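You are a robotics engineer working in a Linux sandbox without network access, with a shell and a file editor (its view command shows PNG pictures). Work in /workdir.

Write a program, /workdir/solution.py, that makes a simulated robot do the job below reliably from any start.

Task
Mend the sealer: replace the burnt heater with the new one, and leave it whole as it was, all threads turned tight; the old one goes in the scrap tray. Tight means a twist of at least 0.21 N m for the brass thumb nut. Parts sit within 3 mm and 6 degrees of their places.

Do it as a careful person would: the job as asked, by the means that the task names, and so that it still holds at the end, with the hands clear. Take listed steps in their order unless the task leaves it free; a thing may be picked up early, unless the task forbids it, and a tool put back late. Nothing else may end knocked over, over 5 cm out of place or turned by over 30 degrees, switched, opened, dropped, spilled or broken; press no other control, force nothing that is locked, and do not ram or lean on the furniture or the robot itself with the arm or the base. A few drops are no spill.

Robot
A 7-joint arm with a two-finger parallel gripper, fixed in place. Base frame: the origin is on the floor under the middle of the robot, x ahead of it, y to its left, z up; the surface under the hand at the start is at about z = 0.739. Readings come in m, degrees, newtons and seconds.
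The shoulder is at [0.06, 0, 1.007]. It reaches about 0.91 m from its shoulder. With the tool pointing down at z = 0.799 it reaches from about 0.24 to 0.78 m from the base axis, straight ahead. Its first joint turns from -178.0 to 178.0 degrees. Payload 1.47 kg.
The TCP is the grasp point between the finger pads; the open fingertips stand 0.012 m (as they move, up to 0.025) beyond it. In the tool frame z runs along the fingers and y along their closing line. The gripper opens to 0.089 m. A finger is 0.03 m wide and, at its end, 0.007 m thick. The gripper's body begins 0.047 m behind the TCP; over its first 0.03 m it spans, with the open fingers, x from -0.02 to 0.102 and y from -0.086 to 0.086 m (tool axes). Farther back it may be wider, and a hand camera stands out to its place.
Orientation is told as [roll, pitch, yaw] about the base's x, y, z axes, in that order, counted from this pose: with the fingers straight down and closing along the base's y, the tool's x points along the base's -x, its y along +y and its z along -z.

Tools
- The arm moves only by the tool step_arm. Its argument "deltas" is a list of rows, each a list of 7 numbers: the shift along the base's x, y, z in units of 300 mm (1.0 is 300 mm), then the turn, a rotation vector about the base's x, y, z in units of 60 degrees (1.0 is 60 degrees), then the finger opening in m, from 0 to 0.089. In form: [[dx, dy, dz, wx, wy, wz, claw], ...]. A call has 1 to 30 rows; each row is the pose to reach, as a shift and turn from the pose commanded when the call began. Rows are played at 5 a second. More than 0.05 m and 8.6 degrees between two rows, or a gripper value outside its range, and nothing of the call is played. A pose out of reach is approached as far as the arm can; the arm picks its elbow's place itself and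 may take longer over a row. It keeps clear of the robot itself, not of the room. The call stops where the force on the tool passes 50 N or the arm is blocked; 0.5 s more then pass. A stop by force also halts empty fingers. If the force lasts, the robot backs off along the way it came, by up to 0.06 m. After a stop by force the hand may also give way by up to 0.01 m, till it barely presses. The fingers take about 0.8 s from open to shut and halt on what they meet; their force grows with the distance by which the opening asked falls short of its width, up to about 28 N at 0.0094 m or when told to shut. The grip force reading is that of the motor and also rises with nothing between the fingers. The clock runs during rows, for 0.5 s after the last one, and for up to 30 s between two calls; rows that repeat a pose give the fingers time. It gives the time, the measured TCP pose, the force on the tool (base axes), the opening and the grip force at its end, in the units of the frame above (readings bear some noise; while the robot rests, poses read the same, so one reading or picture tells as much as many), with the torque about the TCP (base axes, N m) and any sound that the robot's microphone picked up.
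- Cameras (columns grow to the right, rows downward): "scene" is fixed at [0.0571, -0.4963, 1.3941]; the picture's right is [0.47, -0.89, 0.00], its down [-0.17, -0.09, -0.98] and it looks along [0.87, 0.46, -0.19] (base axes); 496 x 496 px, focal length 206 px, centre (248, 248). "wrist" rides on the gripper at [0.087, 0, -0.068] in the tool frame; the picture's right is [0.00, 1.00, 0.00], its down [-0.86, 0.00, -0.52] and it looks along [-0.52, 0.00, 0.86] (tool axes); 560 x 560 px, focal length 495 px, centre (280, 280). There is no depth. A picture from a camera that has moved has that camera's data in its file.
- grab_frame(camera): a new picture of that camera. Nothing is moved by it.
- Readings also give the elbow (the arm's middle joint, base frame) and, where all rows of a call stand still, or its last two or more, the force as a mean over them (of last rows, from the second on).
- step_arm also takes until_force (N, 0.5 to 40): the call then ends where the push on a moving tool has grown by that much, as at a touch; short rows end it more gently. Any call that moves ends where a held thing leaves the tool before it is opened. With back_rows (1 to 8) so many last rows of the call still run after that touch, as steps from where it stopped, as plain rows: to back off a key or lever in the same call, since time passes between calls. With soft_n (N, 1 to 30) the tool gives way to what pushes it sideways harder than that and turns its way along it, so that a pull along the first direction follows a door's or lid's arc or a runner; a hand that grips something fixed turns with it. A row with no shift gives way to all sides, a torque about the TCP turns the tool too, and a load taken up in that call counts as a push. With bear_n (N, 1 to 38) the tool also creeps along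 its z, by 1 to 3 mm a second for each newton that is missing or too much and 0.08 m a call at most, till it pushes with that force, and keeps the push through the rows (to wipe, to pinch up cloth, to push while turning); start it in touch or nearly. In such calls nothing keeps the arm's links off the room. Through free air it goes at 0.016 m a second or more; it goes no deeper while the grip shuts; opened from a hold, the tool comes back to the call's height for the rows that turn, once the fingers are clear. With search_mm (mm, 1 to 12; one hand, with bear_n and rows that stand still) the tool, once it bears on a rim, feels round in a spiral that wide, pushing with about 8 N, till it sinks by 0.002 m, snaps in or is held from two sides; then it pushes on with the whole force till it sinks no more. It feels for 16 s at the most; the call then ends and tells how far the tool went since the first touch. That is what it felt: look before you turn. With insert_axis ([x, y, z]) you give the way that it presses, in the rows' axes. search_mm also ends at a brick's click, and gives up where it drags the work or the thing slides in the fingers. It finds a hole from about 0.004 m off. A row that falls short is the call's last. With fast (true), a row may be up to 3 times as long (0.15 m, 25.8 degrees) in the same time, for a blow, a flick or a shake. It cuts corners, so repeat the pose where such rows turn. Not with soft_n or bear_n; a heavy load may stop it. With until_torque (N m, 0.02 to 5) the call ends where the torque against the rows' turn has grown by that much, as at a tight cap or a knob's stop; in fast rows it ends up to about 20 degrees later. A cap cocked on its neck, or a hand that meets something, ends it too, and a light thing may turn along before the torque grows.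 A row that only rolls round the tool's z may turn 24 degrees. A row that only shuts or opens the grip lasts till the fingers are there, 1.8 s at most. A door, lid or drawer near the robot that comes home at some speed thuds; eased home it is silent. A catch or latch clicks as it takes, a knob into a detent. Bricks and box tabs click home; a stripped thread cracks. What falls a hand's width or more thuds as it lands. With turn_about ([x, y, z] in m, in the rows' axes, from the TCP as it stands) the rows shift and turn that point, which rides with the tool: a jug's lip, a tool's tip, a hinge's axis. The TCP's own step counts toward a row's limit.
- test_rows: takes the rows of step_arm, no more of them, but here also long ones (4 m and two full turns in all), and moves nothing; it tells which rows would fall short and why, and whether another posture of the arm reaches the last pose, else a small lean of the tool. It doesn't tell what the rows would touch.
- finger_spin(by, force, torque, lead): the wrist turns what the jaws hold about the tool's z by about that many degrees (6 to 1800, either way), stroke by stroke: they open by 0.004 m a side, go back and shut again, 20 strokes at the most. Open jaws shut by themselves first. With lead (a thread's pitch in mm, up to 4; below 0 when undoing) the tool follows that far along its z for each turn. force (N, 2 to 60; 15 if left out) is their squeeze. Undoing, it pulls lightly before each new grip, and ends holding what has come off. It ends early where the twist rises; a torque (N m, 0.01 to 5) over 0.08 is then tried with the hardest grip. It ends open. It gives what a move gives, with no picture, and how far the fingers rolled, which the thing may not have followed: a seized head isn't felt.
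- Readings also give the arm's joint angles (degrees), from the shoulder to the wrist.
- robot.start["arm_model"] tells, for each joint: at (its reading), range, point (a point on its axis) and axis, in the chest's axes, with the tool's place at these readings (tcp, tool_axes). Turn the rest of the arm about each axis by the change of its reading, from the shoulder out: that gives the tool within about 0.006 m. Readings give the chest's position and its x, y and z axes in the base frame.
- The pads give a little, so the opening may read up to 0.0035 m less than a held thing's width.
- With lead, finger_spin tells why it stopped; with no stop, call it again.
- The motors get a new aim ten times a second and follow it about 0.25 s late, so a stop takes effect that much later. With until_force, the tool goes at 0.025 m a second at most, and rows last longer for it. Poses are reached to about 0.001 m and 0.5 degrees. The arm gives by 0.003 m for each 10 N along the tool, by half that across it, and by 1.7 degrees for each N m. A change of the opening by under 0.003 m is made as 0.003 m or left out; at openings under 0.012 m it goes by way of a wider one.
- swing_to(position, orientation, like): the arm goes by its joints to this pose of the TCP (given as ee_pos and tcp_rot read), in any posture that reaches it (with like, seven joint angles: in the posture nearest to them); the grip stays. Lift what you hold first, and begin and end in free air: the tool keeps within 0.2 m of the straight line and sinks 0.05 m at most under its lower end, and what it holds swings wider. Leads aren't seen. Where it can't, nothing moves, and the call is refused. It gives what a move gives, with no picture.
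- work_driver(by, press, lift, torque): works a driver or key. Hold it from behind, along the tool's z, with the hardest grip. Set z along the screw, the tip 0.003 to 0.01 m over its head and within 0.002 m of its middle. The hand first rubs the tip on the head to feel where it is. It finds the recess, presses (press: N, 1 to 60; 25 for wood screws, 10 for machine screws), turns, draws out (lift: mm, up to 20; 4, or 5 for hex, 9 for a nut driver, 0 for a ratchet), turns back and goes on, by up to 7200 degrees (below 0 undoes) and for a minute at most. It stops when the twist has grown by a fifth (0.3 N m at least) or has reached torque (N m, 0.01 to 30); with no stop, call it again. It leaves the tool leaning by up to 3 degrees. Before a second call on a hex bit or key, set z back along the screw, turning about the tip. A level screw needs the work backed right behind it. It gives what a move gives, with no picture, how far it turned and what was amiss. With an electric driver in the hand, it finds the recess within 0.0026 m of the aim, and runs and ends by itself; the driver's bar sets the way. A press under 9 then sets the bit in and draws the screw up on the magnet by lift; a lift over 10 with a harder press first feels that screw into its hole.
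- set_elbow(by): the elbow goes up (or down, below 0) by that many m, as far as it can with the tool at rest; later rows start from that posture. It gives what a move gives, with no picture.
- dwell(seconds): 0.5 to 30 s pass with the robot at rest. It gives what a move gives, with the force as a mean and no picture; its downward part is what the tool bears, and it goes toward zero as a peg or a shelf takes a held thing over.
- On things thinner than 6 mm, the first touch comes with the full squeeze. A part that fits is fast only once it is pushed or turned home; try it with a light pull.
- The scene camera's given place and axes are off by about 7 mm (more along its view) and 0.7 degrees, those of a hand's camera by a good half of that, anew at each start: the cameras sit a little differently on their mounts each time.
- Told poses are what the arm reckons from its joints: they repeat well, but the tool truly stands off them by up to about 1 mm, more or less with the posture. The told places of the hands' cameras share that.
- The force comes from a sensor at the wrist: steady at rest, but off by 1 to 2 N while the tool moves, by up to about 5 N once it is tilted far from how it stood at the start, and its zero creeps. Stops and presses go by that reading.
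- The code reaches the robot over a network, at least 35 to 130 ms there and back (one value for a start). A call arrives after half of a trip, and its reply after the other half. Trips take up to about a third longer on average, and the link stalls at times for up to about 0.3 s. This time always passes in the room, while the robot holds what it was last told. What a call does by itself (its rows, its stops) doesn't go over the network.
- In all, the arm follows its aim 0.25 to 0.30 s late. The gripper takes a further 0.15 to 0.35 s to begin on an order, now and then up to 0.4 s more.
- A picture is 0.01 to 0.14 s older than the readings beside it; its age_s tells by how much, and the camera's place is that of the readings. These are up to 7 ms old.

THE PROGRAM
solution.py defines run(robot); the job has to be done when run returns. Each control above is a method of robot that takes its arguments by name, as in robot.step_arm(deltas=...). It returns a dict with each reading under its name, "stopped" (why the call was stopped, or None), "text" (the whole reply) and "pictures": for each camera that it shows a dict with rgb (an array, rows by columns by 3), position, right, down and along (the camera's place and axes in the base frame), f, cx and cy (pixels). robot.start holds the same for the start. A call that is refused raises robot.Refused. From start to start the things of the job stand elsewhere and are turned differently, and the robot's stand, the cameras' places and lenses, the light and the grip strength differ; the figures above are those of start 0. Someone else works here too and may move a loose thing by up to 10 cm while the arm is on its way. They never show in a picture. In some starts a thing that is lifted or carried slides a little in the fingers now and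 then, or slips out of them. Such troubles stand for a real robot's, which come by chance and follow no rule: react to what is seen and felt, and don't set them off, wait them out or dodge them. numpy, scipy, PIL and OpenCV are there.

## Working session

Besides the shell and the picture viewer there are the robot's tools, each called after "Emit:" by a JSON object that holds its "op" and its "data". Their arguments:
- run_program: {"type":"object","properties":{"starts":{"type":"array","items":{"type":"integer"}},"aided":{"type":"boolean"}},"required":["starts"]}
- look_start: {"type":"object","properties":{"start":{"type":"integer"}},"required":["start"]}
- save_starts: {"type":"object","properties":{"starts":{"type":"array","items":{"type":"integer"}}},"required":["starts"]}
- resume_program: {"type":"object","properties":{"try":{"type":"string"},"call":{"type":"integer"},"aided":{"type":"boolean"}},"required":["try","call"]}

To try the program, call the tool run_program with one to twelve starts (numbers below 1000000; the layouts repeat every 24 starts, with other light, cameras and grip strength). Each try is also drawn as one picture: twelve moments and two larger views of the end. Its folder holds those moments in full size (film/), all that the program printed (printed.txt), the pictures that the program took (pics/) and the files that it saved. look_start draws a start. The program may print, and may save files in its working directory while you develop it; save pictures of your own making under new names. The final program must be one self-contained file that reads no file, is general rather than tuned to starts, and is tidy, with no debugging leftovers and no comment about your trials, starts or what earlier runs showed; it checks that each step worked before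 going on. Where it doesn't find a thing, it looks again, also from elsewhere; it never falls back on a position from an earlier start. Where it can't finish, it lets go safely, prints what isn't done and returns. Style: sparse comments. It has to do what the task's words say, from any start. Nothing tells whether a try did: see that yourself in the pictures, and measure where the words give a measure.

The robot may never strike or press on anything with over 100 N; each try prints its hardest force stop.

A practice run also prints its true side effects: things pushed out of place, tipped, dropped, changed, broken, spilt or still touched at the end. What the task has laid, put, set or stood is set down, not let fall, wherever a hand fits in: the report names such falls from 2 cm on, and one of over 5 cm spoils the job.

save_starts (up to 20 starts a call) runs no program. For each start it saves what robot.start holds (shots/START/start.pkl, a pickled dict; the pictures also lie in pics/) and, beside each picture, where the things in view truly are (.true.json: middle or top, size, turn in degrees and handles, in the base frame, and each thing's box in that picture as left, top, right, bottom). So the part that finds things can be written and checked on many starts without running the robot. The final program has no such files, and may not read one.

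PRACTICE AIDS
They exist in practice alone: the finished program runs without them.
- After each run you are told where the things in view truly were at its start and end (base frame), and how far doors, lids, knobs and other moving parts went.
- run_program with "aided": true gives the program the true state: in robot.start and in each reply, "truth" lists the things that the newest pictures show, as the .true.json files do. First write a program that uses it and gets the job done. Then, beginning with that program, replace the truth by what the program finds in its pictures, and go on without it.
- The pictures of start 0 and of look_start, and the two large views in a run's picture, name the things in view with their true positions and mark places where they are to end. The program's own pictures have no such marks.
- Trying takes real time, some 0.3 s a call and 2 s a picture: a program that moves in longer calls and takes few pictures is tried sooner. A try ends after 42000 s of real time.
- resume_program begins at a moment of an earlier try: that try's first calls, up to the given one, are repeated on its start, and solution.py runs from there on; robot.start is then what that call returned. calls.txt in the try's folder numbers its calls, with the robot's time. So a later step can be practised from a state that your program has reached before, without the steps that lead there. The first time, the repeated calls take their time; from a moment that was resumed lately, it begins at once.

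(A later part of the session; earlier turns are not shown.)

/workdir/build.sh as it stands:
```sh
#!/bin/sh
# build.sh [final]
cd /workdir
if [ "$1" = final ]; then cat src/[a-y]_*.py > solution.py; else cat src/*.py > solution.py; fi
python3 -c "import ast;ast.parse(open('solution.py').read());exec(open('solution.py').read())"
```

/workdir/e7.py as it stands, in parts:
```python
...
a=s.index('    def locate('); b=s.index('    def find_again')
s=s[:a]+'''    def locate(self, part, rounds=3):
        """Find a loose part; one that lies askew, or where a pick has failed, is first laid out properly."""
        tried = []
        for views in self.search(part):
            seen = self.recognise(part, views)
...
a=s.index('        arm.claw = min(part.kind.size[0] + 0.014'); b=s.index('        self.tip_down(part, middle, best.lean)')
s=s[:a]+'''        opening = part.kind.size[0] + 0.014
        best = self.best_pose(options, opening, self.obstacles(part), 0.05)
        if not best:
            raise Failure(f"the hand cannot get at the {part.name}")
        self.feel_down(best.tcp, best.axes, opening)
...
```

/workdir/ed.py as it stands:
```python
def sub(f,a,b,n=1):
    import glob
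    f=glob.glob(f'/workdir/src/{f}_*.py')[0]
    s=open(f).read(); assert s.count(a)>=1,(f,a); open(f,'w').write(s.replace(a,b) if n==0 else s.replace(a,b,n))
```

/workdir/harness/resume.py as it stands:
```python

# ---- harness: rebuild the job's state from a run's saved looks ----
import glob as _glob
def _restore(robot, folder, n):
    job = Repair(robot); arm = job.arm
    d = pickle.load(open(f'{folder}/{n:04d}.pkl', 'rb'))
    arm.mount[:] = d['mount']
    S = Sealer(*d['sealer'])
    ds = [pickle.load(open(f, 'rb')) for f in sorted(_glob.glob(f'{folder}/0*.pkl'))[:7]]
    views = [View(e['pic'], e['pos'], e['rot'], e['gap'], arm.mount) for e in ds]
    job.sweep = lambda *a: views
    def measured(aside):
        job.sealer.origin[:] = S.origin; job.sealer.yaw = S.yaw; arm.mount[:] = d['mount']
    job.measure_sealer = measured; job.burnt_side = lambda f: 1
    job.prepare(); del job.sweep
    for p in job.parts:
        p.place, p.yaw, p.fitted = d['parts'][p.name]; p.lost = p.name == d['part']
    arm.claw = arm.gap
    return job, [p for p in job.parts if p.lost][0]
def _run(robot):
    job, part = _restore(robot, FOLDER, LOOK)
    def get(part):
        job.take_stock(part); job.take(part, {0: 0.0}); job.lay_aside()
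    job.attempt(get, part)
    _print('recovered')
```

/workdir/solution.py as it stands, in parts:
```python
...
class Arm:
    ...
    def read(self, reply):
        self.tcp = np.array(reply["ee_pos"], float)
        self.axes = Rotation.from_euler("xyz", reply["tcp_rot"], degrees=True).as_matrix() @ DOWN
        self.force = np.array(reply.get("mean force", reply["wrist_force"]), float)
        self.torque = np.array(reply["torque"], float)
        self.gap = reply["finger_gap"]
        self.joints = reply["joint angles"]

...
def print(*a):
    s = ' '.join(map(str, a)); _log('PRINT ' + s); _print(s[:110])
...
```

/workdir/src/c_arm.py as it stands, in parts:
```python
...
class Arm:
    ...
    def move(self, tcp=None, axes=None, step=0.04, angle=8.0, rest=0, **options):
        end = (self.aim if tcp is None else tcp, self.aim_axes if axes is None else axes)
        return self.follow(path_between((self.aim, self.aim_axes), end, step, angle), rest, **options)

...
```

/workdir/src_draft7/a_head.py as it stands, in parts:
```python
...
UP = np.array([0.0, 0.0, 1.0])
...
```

```bash
cd /workdir && python3 - <<'EOF'
from ed import sub
sub('f',"arm.move(option.tcp - UP * 0.012, step=0.001, until_force=4)","arm.move(option.tcp - UP * 0.018, step=0.001, until_force=4)")
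EOF
grep -n -B24 -A36 "PRINT Trying again: a move was stopped (stopped in row 3: the force" runs/053_start195/log.txt | cut -c1-215; grep -n "force on the tool passed" runs/053_start195/log.txt | tail -1
```

```text
491-328 LOOK fit.slide_on.check_hold.has_slid bridge
492-   FIND 0.42 [-0.3  0.2  0. ] y90.8
493-329 t630 fit.slide_on.travel p0.0,-0.5,168.7 r0.0,-0.2,90.7 F0.1,-0.2,-1.9 T-0.02,-0.04,0.01 g28.1 q-24,35,13,78,-8,68,79  
494-330 t637 fit.slide_on p0.6,0.2,138.1 r-0.1,-0.2,90.7 F0.4,-1.0,3.5 T-0.04,0.03,0.01 g28.1 q-24,37,12,80,-8,64,79  
495-331 t638 fit.slide_on p0.6,0.2,138.1 r-0.1,-0.2,90.7 F-0.1,-1.1,5.8 T0.02,0.09,0.03 g28.1 q-24,37,12,80,-8,64,79  
496-332 t640 fit.let_go.jaws p0.6,0.2,138.1 r0.0,-0.2,90.7 F0.2,0.2,-0.2 T-0.04,0.03,0.01 g41.6 q-24,37,12,80,-8,64,79  
497-333 t641 fit.check_seated.rise.travel p1.4,-0.9,177.5 r0.0,-0.2,90.7 F-0.2,0.2,-0.3 T0.02,0.05,0.00 g41.6 q-23,35,12,77,-7,69,79  
498-334 t643 fit.check_seated.jaws p1.4,-0.9,177.4 r0.0,-0.2,90.7 F0.2,-0.1,-0.3 T-0.04,0.00,0.01 g88.8 q-23,35,12,77,-7,69,79  
499-335 LOOK fit.check_seated bridge
500-   FIND 0.55 [-0.6  0.1  0. ] y90.8
501-336 t648 screw_on.take.pick_up.go_over p99.5,-116.3,186.0 r0.2,0.0,-120.8 F0.1,0.2,-0.3 T0.00,0.02,0.00 g88.8 q-43,9,38,114,-6,58,-62  
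502-337 t651 screw_on.take.pick_up.go_over p120.5,-140.5,86.6 r0.0,0.0,-89.3 F0.2,0.3,-0.3 T-0.03,0.05,0.01 g88.8 q-43,15,39,127,-14,43,-86  
503-338 LOOK screw_on.take.pick_up.sight left thumb nut
504-   FIND 0.80 [-0.5  1.3  0. ] y0.0
505-   FIND 0.28 [ 0.1 -0.   0. ] y0.0
506-339 t653 screw_on.take.pick_up.reach_down.travel p120.0,-139.5,51.7 r0.1,-0.2,-89.3 F0.1,0.0,0.0 T-0.02,0.00,0.00 g46.0 q-41,20,36,127,-19,38,-82  
507-340 t655 screw_on.take.pick_up.reach_down p120.2,-139.3,27.1 r0.1,-0.2,-89.3 F0.2,-0.1,-0.2 T-0.03,-0.01,0.01 g46.0 q-39,23,33,127,-23,35,-79  
508-341 t656 screw_on.take.pick_up.close_on.jaws p120.2,-139.3,27.0 r0.1,-0.2,-89.3 F0.3,-0.1,-0.1 T-0.07,-0.03,0.00 g28.8 q-39,23,33,127,-23,35,-79  
509-342 LOOK screw_on.take.pick_up.sight left thumb nut
510-   FIND 0.74 [ 0.2 -0.8 -0. ] y0.0
511-   FIND 0.30 [ 0.1  0.  -0. ] y0.0
512-343 t658 screw_on.take.pick_up.travel p121.8,-139.3,52.8 r0.3,0.1,-89.2 F0.5,0.1,-0.6 T-0.07,0.02,0.01 g0.0 q-41,20,36,127,-19,38,-82  stopped in row 3: the force on the tool passed its limit at 50
513-344 t659 back_off p121.6,-139.4,52.7 r0.3,0.1,-89.2 F0.2,0.1,-0.4 T-0.03,0.00,0.01 g0.0 q-41,20,36,127,-19,38,-82  
514-345 t662 back_off p121.2,-138.8,178.0 r0.3,0.1,-89.3 F0.3,0.1,-0.7 T-0.04,0.02,0.01 g0.0 q-45,4,41,121,-3,56,-93  
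515:PRINT Trying again: a move was stopped (stopped in row 3: the force on the tool passed its limit at 50 N (the readings are from after the stop); the commanded pose is now the measured one)
516-346 t666 screw_on.take_stock.find_again.locate.search.look_at.go_over p116.5,-97.4,217.5 r-0.1,9.6,175.2 F0.1,-0.1,-0.7 T-0.01,-0.03,0.00 g88.8 q-40,3,35,118,-2,50,1  
517-347 LOOK screw_on.take_stock.find_again.locate.search.look_at left thumb nut
518-   FIND 0.87 [-2.7 20.9 -0.5] y0.0 | 0.18 [162.7 116.   27.3] y0.0
519-348 t671 screw_on.take.pick_up.go_over p102.7,-141.3,86.8 r0.2,-0.1,-89.3 F-0.2,-0.0,-0.4 T0.03,-0.01,0.01 g88.8 q-44,15,38,127,-14,42,-88  
520-349 LOOK screw_on.take.pick_up.sight left thumb nut
521-   FIND 0.81 [-0.4  0.1  0. ] y0.0
522-   FIND 0.29 [0. 0. 0.] y0.0
523-350 t673 screw_on.take.pick_up.reach_down.travel p102.2,-141.9,51.8 r0.0,0.0,-89.3 F0.3,0.2,-0.5 T-0.05,0.02,0.01 g45.2 q-42,20,35,127,-18,38,-84  
524-351 t675 screw_on.take.pick_up.reach_down p101.6,-141.9,26.4 r-0.1,0.0,-89.3 F0.1,0.0,-0.4 T-0.01,-0.01,0.00 g45.2 q-40,23,33,127,-22,35,-82  
525-352 t676 screw_on.take.pick_up.close_on.jaws p102.7,-141.2,26.4 r-0.1,0.0,-89.3 F0.1,-0.1,-0.4 T-0.05,0.01,0.00 g29.1 q-40,23,33,127,-22,35,-82  
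526-353 LOOK screw_on.take.pick_up.sight left thumb nut
527-   FIND 0.74 [ 0.7  0.2 -0. ] y0.0
528-   FIND 0.31 [-0.1  0.1 -0. ] y0.0
529-354 t678 screw_on.take.pick_up.travel p102.2,-141.6,56.3 r-0.1,-0.1,-89.3 F0.5,0.2,-1.2 T-0.07,0.03,0.00 g29.1 q-42,19,35,127,-18,39,-85  
530-355 t679 screw_on.slide_on.go_over p102.2,-141.1,185.3 r0.0,0.0,-89.3 F0.0,0.0,-0.4 T0.00,0.01,0.00 g0.0 q-46,4,40,120,-3,57,-96  stopped in row 5: the held thing left the tool; the commanded 
531-356 t680 back_off p102.3,-140.8,185.2 r-0.1,0.0,-89.3 F0.5,0.0,-0.5 T-0.07,0.01,0.00 g0.0 q-46,4,40,120,-3,57,-96  
532-357 t681 back_off p102.3,-140.8,185.1 r-0.1,0.0,-89.3 F0.1,0.1,-0.5 T0.00,0.01,-0.01 g0.0 q-46,4,40,120,-3,57,-96  
533-PRINT Trying again: a move was stopped (stopped in row 5: the held thing left the tool; the commanded pose is now the measured one)
534-358 t685 screw_on.take_stock.find_again.locate.search.look_at.go_over p97.1,-98.7,218.2 r0.0,9.9,172.8 F0.2,-0.1,-0.8 T-0.02,-0.03,0.00 g88.8 q-40,2,34,118,-2,50,2  
535-359 LOOK screw_on.take_stock.find_again.locate.search.look_at left thumb nut
536-   FIND 0.85 [-143.9  -26.1  -25.1] y0.0 | 0.17 [161.7  80.1  28.2] y0.0
537-360 t690 screw_on.take.pick_up.go_over p151.5,-278.7,87.9 r0.0,0.1,-89.4 F0.2,0.2,0.0 T-0.02,0.04,-0.01 g88.8 q-29,-14,28,155,11,38,-101  
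538-361 LOOK screw_on.take.pick_up.sight left thumb nut
539-   FIND 0.81 [-0.3  0.3 -0. ] y0.0
540-   FIND 0.29 [-0.1 -0.1 -0. ] y0.0
541-362 t692 screw_on.take.pick_up.reach_down.travel p150.8,-278.6,52.7 r-0.1,0.1,-89.5 F0.4,-0.1,-0.4 T-0.04,-0.01,0.00 g45.2 q-30,-7,29,157,7,30,-98  
542-363 t694 screw_on.take.pick_up.reach_down p150.6,-278.1,27.4 r-0.1,0.1,-89.5 F0.4,-0.2,-0.5 T-0.04,-0.02,0.01 g45.2 q-31,-1,30,157,2,24,-94  
543-364 t696 screw_on.take.pick_up.close_on.jaws p150.6,-278.3,27.3 r-0.1,0.1,-89.5 F0.5,-0.3,-0.2 T-0.03,-0.02,0.01 g29.1 q-31,-1,30,157,2,24,-94  
544-365 LOOK screw_on.take.pick_up.sight left thumb nut
545-   FIND 0.73 [-0.3 -0.1 -0. ] y0.0
546-   FIND 0.29 [-0. -0. -0.] y0.0
547-366 t697 screw_on.take.pick_up.travel p150.8,-278.4,57.5 r-0.1,0.1,-89.5 F0.3,0.1,-0.8 T-0.05,0.03,-0.01 g29.1 q-30,-8,29,157,8,31,-98  
548-367 t701 screw_on.slide_on.go_over p100.4,0.2,180.5 r-0.3,0.2,-101.3 F0.3,0.1,-1.2 T-0.05,0.01,0.01 g29.1 q-25,33,26,82,-15,69,-76  
549-368 LOOK screw_on.slide_on.check_hold.has_slid left thumb nut
550-   FIND 0.75 [ 0.3 -0.2  0. ] y0.0
551-369 t703 screw_on.slide_on.travel p100.4,0.1,169.6 r-0.3,0.2,-101.3 F0.1,-0.1,-1.1 T-0.01,0.00,0.00 g29.1 q-25,33,26,83,-15,67,-76  
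515:PRINT Trying again: a move was stopped (stopped in row 3: the force on the tool passed its limit at 50 N (the readings are from after the stop); the commanded pose is now the measured one)
```

```bash
cd /workdir && ./build.sh && cat harness/resume.py >> solution.py && echo "FOLDER='/workdir/runs/052_start188'; LOOK=429" >> solution.py && sed -n 425,430p runs/052_start188/calls.txt | cut -c1-150
```

```text
425 814.0 s step_arm
426 815.6 s step_arm
427 815.7 s grab_frame
428 821.6 s step_arm
429 821.7 s grab_frame
430 827.3 s step_arm
```

Emit:
{"op": "resume_program", "data": {"try": "052_start188", "call": 427}}

```text
start 188: the program ran to its end; ended at 920 s after 46 calls; force stops 0; side effects: none; picture: runs/054_start188/film.png
truly, at the start (base frame, m): insulating washer middle [0.624, 0.277, 0.776], turned -50.0 degrees; insulating washer middle [0.669, 0.224, 0.776], turned -50.0 degrees; heater middle [0.474, 0.42, 0.742], turned -54.0 degrees; heater middle [0.669, 0.224, 0.792], turned -50.0 degrees; knurled fin wheel middle [0.624, 0.277, 0.816], turned -50.0 degrees; knurled fin wheel middle [0.669, 0.224, 0.816], turned -50.0 degrees; bronze wheel collar middle [0.624, 0.277, 0.836], turned -50.0 degrees; bronze wheel collar middle [0.669, 0.224, 0.836], turned -50.0 degrees; bearing bridge middle [0.646, 0.25, 0.848], turned -50.0 degrees; brass thumb nut middle [0.581, 0.327, 0.86], turned -50.0 degrees; brass thumb nut middle [0.711, 0.174, 0.86], turned -50.0 degrees; burnt heater middle [0.624, 0.277, 0.792], turned -50.0 degrees; scrap tray top [0.557, 0.648, 0.735], turned -50.0 degrees
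truly, at the end (base frame, m): knurled fin wheel middle [0.624, 0.277, 0.816], turned -50.0 degrees; knurled fin wheel middle [0.669, 0.224, 0.816], turned -50.0 degrees; bearing bridge middle [0.647, 0.251, 0.848], turned -50.0 degrees; brass thumb nut middle [0.581, 0.327, 0.86], turned 26.0 degrees; brass thumb nut middle [0.659, 0.051, 0.738], turned -49.0 degrees; burnt heater middle [0.557, 0.648, 0.746], turned 42.0 degrees; scrap tray top [0.557, 0.648, 0.735], turned -50.0 degrees; leaflet middle [0.866, 0.372, 0.863], turned -38.0 degrees
recovered
```

```bash
cd /workdir && grep -v FIND runs/054_start188/log.txt | sed -E 's/ F[-0-9.,]+ T[-0-9.,]+//' | cut -c1-170 | head -40
```

```text
1 t827 get.take_stock.find_again.locate.search.look_at.go_over p27.9,-94.9,220.9 r-0.2,15.0,-157.0 g88.7 q20,4,3,120,-0,41,0  
2 LOOK get.take_stock.find_again.locate.search.look_at right thumb nut
3 t833 get.take.pick_up.go_over p36.0,-115.9,87.4 r-0.1,0.1,65.4 g88.7 q27,20,-4,117,2,43,136  
4 LOOK get.take.pick_up.sight right thumb nut
5 t840 get.take.pick_up.go_over p28.3,-122.6,186.1 r-0.2,40.7,-152.2 g88.7 q97,-6,-80,148,-18,-8,6  
6 t843 get.take.pick_up.go_over p24.8,-126.2,86.9 r-0.1,60.1,-84.7 g88.7 q111,-89,-103,120,-37,45,-75  
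7 t845 get.take.pick_up.go_over.raise_elbow p25.5,-125.5,87.9 r-0.1,60.1,-84.5 g88.7 q165,-31,-163,117,62,62,-140  
8 LOOK get.take.pick_up.sight right thumb nut
9 t847 get.take.pick_up.reach_down.travel p24.8,-126.7,51.7 r-0.2,60.0,-84.5 g44.7 q159,-37,-156,116,58,56,-142  
10 t849 get.take.pick_up.reach_down p24.3,-126.1,27.4 r-0.1,60.1,-84.4 g44.7 q149,-45,-145,115,50,49,-140  
11 t851 get.take.pick_up.close_on.jaws p24.5,-126.2,27.2 r-0.2,60.1,-84.5 g29.3 q149,-45,-145,116,50,49,-140  
12 LOOK get.take.pick_up.sight right thumb nut
13 t852 get.take.pick_up.travel p24.8,-126.9,57.6 r-0.2,60.0,-84.5 g29.3 q144,-42,-140,118,48,49,-136  
14 t856 get.take.turn_over.put_tilted.go_over.stand_clear p25.0,-126.0,356.6 r-0.2,60.0,-84.5 g29.3 q131,-7,-130,108,55,81,-111  
15 t858 get.take.turn_over.put_tilted.go_over.stand_clear p37.0,-163.9,476.4 r0.0,0.2,-158.3 g29.3 q85,25,-91,69,27,110,-19  
16 t860 get.take.turn_over.put_tilted.go_over.stand_clear.raise_elbow p37.9,-163.2,475.6 r0.0,0.1,-158.1 g29.3 q80,13,-71,70,13,105,-9  
17 t862 get.take.turn_over.put_tilted.go_over.stand_clear.swing p17.8,-106.5,355.5 r0.1,0.1,-158.4 g29.3 q22,11,0,84,-0,85,0  
18 t868 get.take.turn_over.put_tilted.go_over p-99.6,-170.9,70.6 r-0.2,-30.2,-75.4 g29.3 q16,26,2,114,-42,50,-57  
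19 t869 get.take.turn_over.put_tilted.travel p-100.1,-170.5,40.5 r-0.3,-30.2,-75.4 g29.3 q16,30,1,113,-44,48,-55  
20 t872 get.take.turn_over.put_tilted p-100.1,-170.2,30.2 r-0.2,-30.2,-75.4 g29.3 q16,32,1,113,-44,47,-54  stopped in row 14: the force on the tool changed by as much as
21 t874 get.take.turn_over.put_tilted.let_go.jaws p-100.1,-170.2,30.2 r-0.2,-30.3,-75.4 g36.5 q16,32,1,113,-44,47,-54  
22 t874 get.take.turn_over.put_tilted.travel p-100.2,-170.2,32.2 r-0.2,-30.2,-75.4 g36.5 q16,31,1,113,-44,47,-54  
23 t878 get.take.turn_over.travel p-128.7,-184.9,32.0 r0.3,30.2,-75.2 g36.5 q-34,41,31,104,10,51,-119  
24 t879 get.take.turn_over.tip_down.jaws p-128.7,-184.8,32.0 r0.3,30.2,-75.2 g29.3 q-34,41,31,104,10,51,-119  
25 t880 get.take.turn_over.tip_down.travel p-128.5,-185.0,62.6 r0.3,30.2,-75.3 g29.3 q-35,37,32,105,11,54,-118  
26 t884 get.take.turn_over.tip_down.put_tilted.go_over p-111.5,-176.3,72.1 r0.3,-30.0,-75.6 g29.3 q6,26,10,114,-46,51,-56  
27 t885 get.take.turn_over.tip_down.put_tilted.travel p-111.1,-176.6,41.7 r0.2,-30.0,-75.5 g29.3 q7,30,9,113,-49,49,-53  
28 t889 get.take.turn_over.tip_down.put_tilted p-111.0,-176.3,30.6 r0.2,-30.0,-75.6 g29.3 q7,31,8,113,-50,48,-52  stopped in row 15: the force on the tool changed by as m
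29 t890 get.take.turn_over.tip_down.put_tilted.let_go.jaws p-111.0,-176.4,30.6 r0.2,-30.0,-75.6 g49.6 q7,31,8,113,-50,48,-52  
30 t891 get.take.turn_over.tip_down.put_tilted.travel p-110.9,-176.2,32.6 r0.2,-30.0,-75.6 g49.6 q7,31,8,113,-49,48,-52  
31 t892 get.take.turn_over.tip_down.travel p-111.3,-176.6,82.4 r0.2,-29.9,-75.6 g49.6 q6,25,10,114,-45,52,-57  
32 t897 get.take.turn_over.locate.search.look_at.go_over p-133.7,-160.6,220.8 r0.0,15.3,-175.3 g88.4 q0,6,5,117,-1,42,0  
33 LOOK get.take.turn_over.locate.search.look_at right thumb nut
34 t903 get.take.pick_up.go_over p-114.4,-174.6,86.9 r-0.1,0.1,-54.6 g88.4 q-7,23,13,113,-7,44,-115  
35 LOOK get.take.pick_up.sight right thumb nut
36 t905 get.take.pick_up.reach_down.travel p-115.6,-175.4,52.1 r-0.1,0.2,-54.6 g45.5 q-7,27,12,114,-9,40,-114  
37 t907 get.take.pick_up.reach_down p-114.8,-175.9,27.0 r-0.2,0.2,-54.6 g45.5 q-6,30,12,114,-10,37,-114  
38 t909 get.take.pick_up.close_on.jaws p-114.7,-175.8,27.1 r-0.1,0.2,-54.6 g29.9 q-6,30,12,114,-10,37,-114  
39 LOOK get.take.pick_up.sight right thumb nut
40 t911 get.take.pick_up.travel p-114.9,-175.3,57.4 r-0.1,0.2,-54.6 g29.9 q-7,26,13,114,-9,41,-114  
```

```bash
cd /workdir; cat src/b_view.py
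```

```text
def white_balanced(rgb):
    """Take out the colour cast, judged by the nearly grey mid tones."""
    small = cv2.resize(rgb, (70, 70), interpolation=cv2.INTER_AREA).reshape(-1, 3)
    greys = small[(small.min(1) > 0.7 * small.max(1)) & (small.min(1) > 35) & (small.max(1) < 160)]
    if len(greys) < 100:
        return rgb
    return rgb / np.median(greys / greys.mean(1, keepdims=True), axis=0)


class View:
    """A wrist picture with the hand's pose; `mount` is the shared correction of the camera's seat."""

    HIDDEN, CLEAR, FINGER = 0, 1, 2

    def __init__(self, picture, tcp, axes, gap, mount):
        self.rgb = white_balanced(cv2.GaussianBlur(np.asarray(picture["rgb"], np.float32), (0, 0), 0.6))
        self.focal = picture["f"]
        self.middle = np.array([picture["cx"], picture["cy"]]) - 0.5
        self.told_eye = np.array(picture["position"], float)
        self.told_axes = np.array([picture["right"], picture["down"], picture["along"]], float).T
        self.tcp, self.tool, self.gap, self.mount = tcp, axes, gap, mount
        self.cover = np.full(self.rgb.shape[:2], self.CLEAR, np.uint8)
        tip = tip_length(gap)
        for side in (-1, 1):
            inner = gap / 2 - 0.001
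            pad = lattice([-0.017, 0.017], [inner, inner + 0.013], [tip - 0.04, tip + 0.002])
            link = lattice([-0.019, 0.019], [inner, inner + 0.04], [-0.04, tip - 0.035])
            for box in (pad, link):
                pixels = self.project(tcp + box * [1, side, 1] @ axes.T)
                cv2.fillConvexPoly(self.cover, cv2.convexHull(pixels.astype(np.int32)), self.FINGER)

    @property
    def eye(self):
        return self.told_eye + self.told_axes @ self.mount[:3]

    @property
    def axes(self):
        return self.told_axes @ turn(self.mount[3:])

    def project(self, points):
        local = (points - self.eye) @ self.axes
        return self.middle + self.focal * local[..., :2] / np.maximum(local[..., 2:], 0.005)

    def ground(self, pixels, height):
        """Where the rays through these pixels meet a level plane."""
        flat = (pixels - self.middle) / self.focal
        rays = np.concatenate([flat, np.ones_like(flat[..., :1])], -1) @ self.axes.T
        return self.eye + rays * (height - self.eye[2]) / rays[..., 2:]

    def shade(self, bodies):
        """The pixels that these bodies, each given as points, cover."""
        mask = np.zeros(self.cover.shape, np.uint8)
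        for points in bodies:
            if len(points):
                cv2.fillConvexPoly(mask, cv2.convexHull(self.project(points).round().astype(np.int32)), 1)
        return mask > 0

    def sample(self, points):
        """Colours at these points, and which of them are in sight."""
        pixels = self.project(points).astype(np.float32)
        grid = pixels if pixels.ndim == 3 else pixels[None]
        colours = cv2.remap(self.rgb, grid, None, cv2.INTER_CUBIC, borderMode=cv2.BORDER_REPLICATE)
        cover = cv2.remap(self.cover, grid, None, cv2.INTER_NEAREST).reshape(points.shape[:-1])
        between = np.abs((points - self.tcp) @ self.tool[:, 1]) < self.gap / 2 + 0.002
        return colours.reshape(points.shape), (cover == self.CLEAR) | (cover == self.FINGER) & between


def level_grid(centre, half, cell):
    steps = np.arange(-half, half + cell / 2, cell)
    return centre + lattice(steps, steps, [0.0]).reshape(len(steps), len(steps), 3)


def is_yellow(rgb):
    r, g, b = np.moveaxis(rgb, -1, 0)
    return (r > 30) & (g > 0.42 * r) & (g < 1.05 * r) & (b < 0.62 * g) & (b < 0.5 * r)


def is_brass(rgb):
    r, g, b = np.moveaxis(rgb, -1, 0)
    return is_yellow(rgb) | (np.minimum(r, g) > 200) & (b < 0.88 * g)


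def is_red(rgb):
    r, g, b = np.moveaxis(rgb, -1, 0)
    return (r > 60) & (g < 0.42 * r) & (b < 0.45 * r) & (g - b < 0.17 * r)


def is_blue(rgb):
    r, g, b = np.moveaxis(rgb, -1, 0)
    return (b > 35) & (b > 1.25 * r) & (g > 1.1 * r)


def is_dark(rgb):
    return rgb.max(-1) < 75


def is_grey(rgb):
    return rgb.min(-1) > 0.6 * rgb.max(-1)


def shifted_sum(maps, layers, offsets):
    """Sum of maps[layer], each read at its offset."""
    pad = int(np.abs(offsets).max()) + 1
    padded = np.pad(maps, ((0, 0), (pad, pad), (pad, pad)))
    rows, cols = maps.shape[1:]
    total = np.zeros((rows, cols), np.float32)
    for layer, (i, j) in zip(layers, np.rint(offsets).astype(int) + pad):
        total += padded[layer, i:i + rows, j:j + cols]
    return total


def match_outline(view, outline, face, colour, centre, half, cell, yaws=(0.0,), count=3):
    """Best (score, place, yaw) of a level outline near centre whose face points have that colour."""
    points, normals = outline
    grid = level_grid(centre, half + np.linalg.norm(points, axis=1).max(), cell)
    rgb, seen = view.sample(grid)
    tone = np.log(cv2.GaussianBlur(rgb, (0, 0), 0.7).clip(0) + 25)
    down, across = np.gradient(tone, axis=(0, 1))
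    inside = ndimage.binary_erosion(seen, iterations=2)
    edges = []
    for angle in np.arange(16) * np.pi / 16:
        along = np.linalg.norm(down * np.cos(angle) + across * np.sin(angle), axis=-1)
        aside = np.linalg.norm(across * np.cos(angle) - down * np.sin(angle), axis=-1)
        strength = (along - 2 * aside).clip(0)
        edges.append(np.where(inside, strength / (strength + 0.04), 0.25))
    edges = np.array(edges, np.float32)
    tinted = np.where(seen, colour(rgb), 0.5).astype(np.float32)[None]
    best, best_yaw = np.zeros(seen.shape), np.zeros(seen.shape)
    for yaw in yaws:
        spin = turn(UP * yaw).T
        facing = normals @ spin
        layers = np.rint(np.arctan2(facing[:, 1], facing[:, 0]) * 16 / np.pi).astype(int) % 16
        score = shifted_sum(edges, layers, (points @ spin)[:, :2] / cell) / len(points)
        score *= shifted_sum(tinted, [0] * len(face), (face @ spin)[:, :2] / cell) / len(face)
        best_yaw[score > best] = yaw
        best = np.maximum(best, score)
    best[np.abs(grid - centre).max(-1) > half] = 0.0
    peaks = np.argwhere((best == ndimage.maximum_filter(best, int(0.02 / cell))) & (best > 0.15))
    peaks = sorted(map(tuple, peaks), key=lambda at: -best[at])[:count]
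    return [(best[at], grid[at], best_yaw[at]) for at in peaks]


def trace_edges(view, points, normals, span):
    """For each point the offset along its normal to the clearest edge, and that edge's strength."""
    steps = np.linspace(-span, span, 41)
    rgb, seen = view.sample(points[:, None] + normals[:, None] * steps[:, None])
    slope = ndimage.gaussian_filter1d(np.sqrt(rgb.clip(0) + 10), 1.5, axis=1, order=1, mode="nearest")
    pixel = np.linalg.norm(points - view.eye, axis=1) / view.focal
    slope = np.linalg.norm(slope, axis=-1) * pixel[:, None] / (steps[1] - steps[0])
    best = np.argmax(slope * (1 - 0.5 * (steps / span) ** 2), axis=1)
    rows = np.arange(len(points))
    for _ in range(4):
        best = best.clip(1, len(steps) - 2)
        best += np.argmax(slope[rows[:, None], best[:, None] + [-1, 0, 1]], axis=1) - 1
    peaked = (best > 0) & (best < len(steps) - 1)
    return steps[best], slope[rows, best] * peaked, seen.all(axis=1)


def fit_outline(view, outline, place, yaw=0.0, turns=False, span=0.002):
    """Settle a level outline on the picture's edges: place, yaw and the share of it that fits."""
    pixel = np.linalg.norm(place - view.eye) / view.focal
    growth, share = 0.0, 0.0
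    for reach in (max(span, 3 * pixel), max(span / 2, 2.5 * pixel), 2.5 * pixel):
        points, normals = (part @ turn(UP * yaw).T for part in outline)
        offsets, strength, seen = trace_edges(view, place + points + growth * normals, normals, reach)
        used = seen & (strength > 0.12)
        if used.sum() < 0.25 * len(points):
            return place, yaw, 0.0
        terms = np.column_stack([normals[:, :2], np.ones(len(points)), np.cross(points, normals)[:, 2] * turns])
        weights = used.astype(float)
        for _ in range(8):
            step = np.linalg.lstsq(terms * weights[:, None], offsets * weights, rcond=None)[0]
            errors = (offsets - terms @ step) / pixel
            weights = used / np.sqrt(1 + (errors / 0.5) ** 2)
        place = place + [step[0], step[1], 0.0]
        growth += step[2]
        yaw += np.degrees(step[3])
        share = (used & (np.abs(errors) < 1.2)).sum() / max(seen.sum(), 0.6 * len(points))
    return place, yaw, share


class Sealer:
    """The sealer's frame: origin on the bench, yaw facing away from the robot, u to the left."""

    def __init__(self, origin, yaw):
        self.origin, self.yaw = np.array(origin, float), yaw

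    def at(self, u=0.0, back=0.0, height=0.0):
        return self.origin + heading(self.yaw + 90) * u + heading(self.yaw) * back + UP * height

    def points(self, local):
        return self.origin + local @ np.array([heading(self.yaw + 90), heading(self.yaw), UP])


def spot_sealer(views, bench):
    """Two brass nuts the right way apart over a blue base, or None."""
    nuts = []
    for view in views:
        centre = view.ground(view.middle, bench + NUT_TOP)
        nuts += match_outline(view, circle(NUT_RIM, 32), circle(0.009, 12)[0], is_brass, centre, 0.33, 0.0015)
    base = lattice([-0.1, -0.09, -0.08, 0.08, 0.09, 0.1], [-0.028, -0.02, 0.02, 0.028], [BASE_TOP])
    best, best_score = None, 0.0
    for (first, a, _), (second, b, _) in combinations(nuts, 2):
        misfit = abs(np.linalg.norm(a - b) - 2 * STUD_U)
        if misfit > 0.016 or min(first, second) < 0.5:
            continue
        origin = (a + b) / 2 - UP * NUT_TOP
        sealer = Sealer(origin, yaw_of(origin) + wrap(yaw_of(a - b) + 90 - yaw_of(origin), 180))
        samples = [view.sample(sealer.points(base)) for view in views]
        blue = np.any([is_blue(rgb) & seen for rgb, seen in samples], axis=0).mean()
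        if blue > 0.3 and first + second + blue - 10 * misfit > best_score:
            best, best_score = sealer, first + second + blue - 10 * misfit
    return best


class BenchMap:
    """Which cells of the bench around the sealer look bare, and where the leaflet stands."""

    CELL, HALF = 0.004, 0.6

    def __init__(self, views, sealer):
        self.grid = level_grid(sealer.origin, self.HALF, self.CELL)
        self.bare = np.zeros(self.grid.shape[:2], bool)
        self.white = self.bare.copy()
        near = np.linalg.norm(self.grid - sealer.origin, axis=-1) < 0.25
        samples = [view.sample(self.grid) for view in views]
        level = np.median(np.concatenate([rgb[seen & near].mean(-1) for rgb, seen in samples]))
        for rgb, seen in samples:
            tone = cv2.blur(rgb, (3, 3))
            light = tone.mean(-1)
            even = ndimage.morphological_gradient(light, 3) < 0.25 * level
            neutral = tone.min(-1) > 0.8 * tone.max(-1)
            self.bare |= ndimage.binary_opening(seen & even & neutral & (light > 0.45 * level) & (light < 1.6 * level),
                                                iterations=4)
            self.white |= seen & is_grey(rgb) & (rgb.mean(-1) > 1.6 * level)
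        labels = ndimage.label(self.bare)[0]
        self.bare = labels == np.bincount(labels[near & self.bare], minlength=2).argmax()
        hull = cv2.convexHull(np.argwhere(self.bare)[:, ::-1].astype(np.int32))
        top = cv2.fillConvexPoly(np.zeros(self.bare.shape, np.uint8), hull, 1)
        self.edge_distance = ndimage.distance_transform_edt(np.pad(top, 1))[1:-1, 1:-1] * self.CELL

    def margin(self, points):
        """How far these points lie inside the part of the bench that was seen."""
        cells = np.rint((points - self.grid[0, 0])[..., :2] / self.CELL).astype(int).clip(0, len(self.grid) - 1)
        return self.edge_distance[cells[..., 0], cells[..., 1]]

    def leaflet(self, facing):
        """Points on the leaflet's two sheets, found by its white front edge with bare bench around."""
        sheet = lattice([0.006, 0.012], np.linspace(-0.2, 0.2, 21), [0.0])
        front = lattice([-0.02], np.linspace(-0.2, 0.2, 21), [0.0])
        ends = lattice([0.0, 0.01], [-0.26, -0.24, 0.24, 0.26], [0.0])
        maps = np.array([self.white, self.bare], np.float32)
        best = (0.0, None, None)
        for yaw in facing + np.arange(-40, 41, 2.0):
            to_cells = turn(UP * yaw).T[:, :2] / self.CELL
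            white, before, beside = (shifted_sum(maps, [layer] * len(points), points @ to_cells) / len(points)
                                     for layer, points in ((0, sheet), (1, front), (1, ends)))
            score = white * (0.3 + before) * (0.3 + beside) * (self.edge_distance > 0.0)
            if score.max() > best[0]:
                best = (score.max(), self.grid[np.unravel_index(score.argmax(), score.shape)], yaw)
        score, foot, yaw = best
        if score < 0.3:
            return np.zeros((0, 3))
        slope, along = lattice(np.linspace(-1, 1, 29), np.linspace(-0.22, 0.22, 23)).T
        return foot + np.column_stack([0.096 * (1 + slope), along, 0.265 * (1 - np.abs(slope))]) @ turn(UP * yaw).T
```

```bash
cd /workdir && ./build.sh final && python3 - <<'EOF'
import ast,re,collections
src=open('solution.py').read()
print('lines',src.count('\n'),'long',[i+1 for i,l in enumerate(src.split('\n')) if len(l)>120],'trailing',[i+1 for i,l in enumerate(src.split('\n')) if l!=l.rstrip()])
t=ast.parse(src)
words=collections.Counter(re.findall(r'[A-Za-z_][A-Za-z_0-9]*',src))
defs=set()
for n in ast.walk(t):
    if isinstance(n,(ast.FunctionDef,ast.ClassDef)): defs.add(n.name)
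    if isinstance(n,ast.Name) and isinstance(n.ctx,ast.Store): defs.add(n.id)
    if isinstance(n,ast.Attribute) and isinstance(n.ctx,ast.Store): defs.add(n.attr)
    if isinstance(n,ast.alias): defs.add(n.asname or n.name)
print('used once',[d for d in defs if words[d]<2])
for f in ast.walk(t):
    if isinstance(f,ast.FunctionDef):
        st={n.id for n in ast.walk(f) if isinstance(n,ast.Name) and isinstance(n.ctx,ast.Store)}|{a.arg for a in f.args.args}
        ld={n.id for n in ast.walk(f) if isinstance(n,ast.Name) and isinstance(n.ctx,ast.Load)}
        u=st-ld-{'_','self'}
        if u: print(f.name,u)
print([l for l in src.split('\n') if '#' in l])
EOF
```

```text
lines 1612 long [] trailing []
used once ['run']
['# The sealer, in metres from its middle and above the bench.', '# size: length, breadth, height; width: across the grip; depth: of the fingertips below the top;', '# outline, face, colour: how the top looks; period: the turn after which it is the same again, 0 if round;', '# plain: the score from which a sighting counts; upright, disc: for an upturned part, its proper kind and', '# how far the middle of its widest disc lies below the top.', '        # The deeper a seat lies, the more steeply it is seen and the less sure is its height.', "# Distance and height from the shoulder, the hand's lean and the directions, for each sweep over the bench.", '# A nut is set on at this turn from its first pose, give or take whole facets, so as to seat without catching.']
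```

```bash
cd /workdir && python3 - <<'EOF'
from ed import sub
sub('g','''    except Failure as trouble:
        print(f"Stopped because {trouble}.")''','''    except (Failure, robot.Refused) as trouble:
        print(f"Stopped because {trouble}.")''')
EOF
./build.sh
```

```text
(no output)
```

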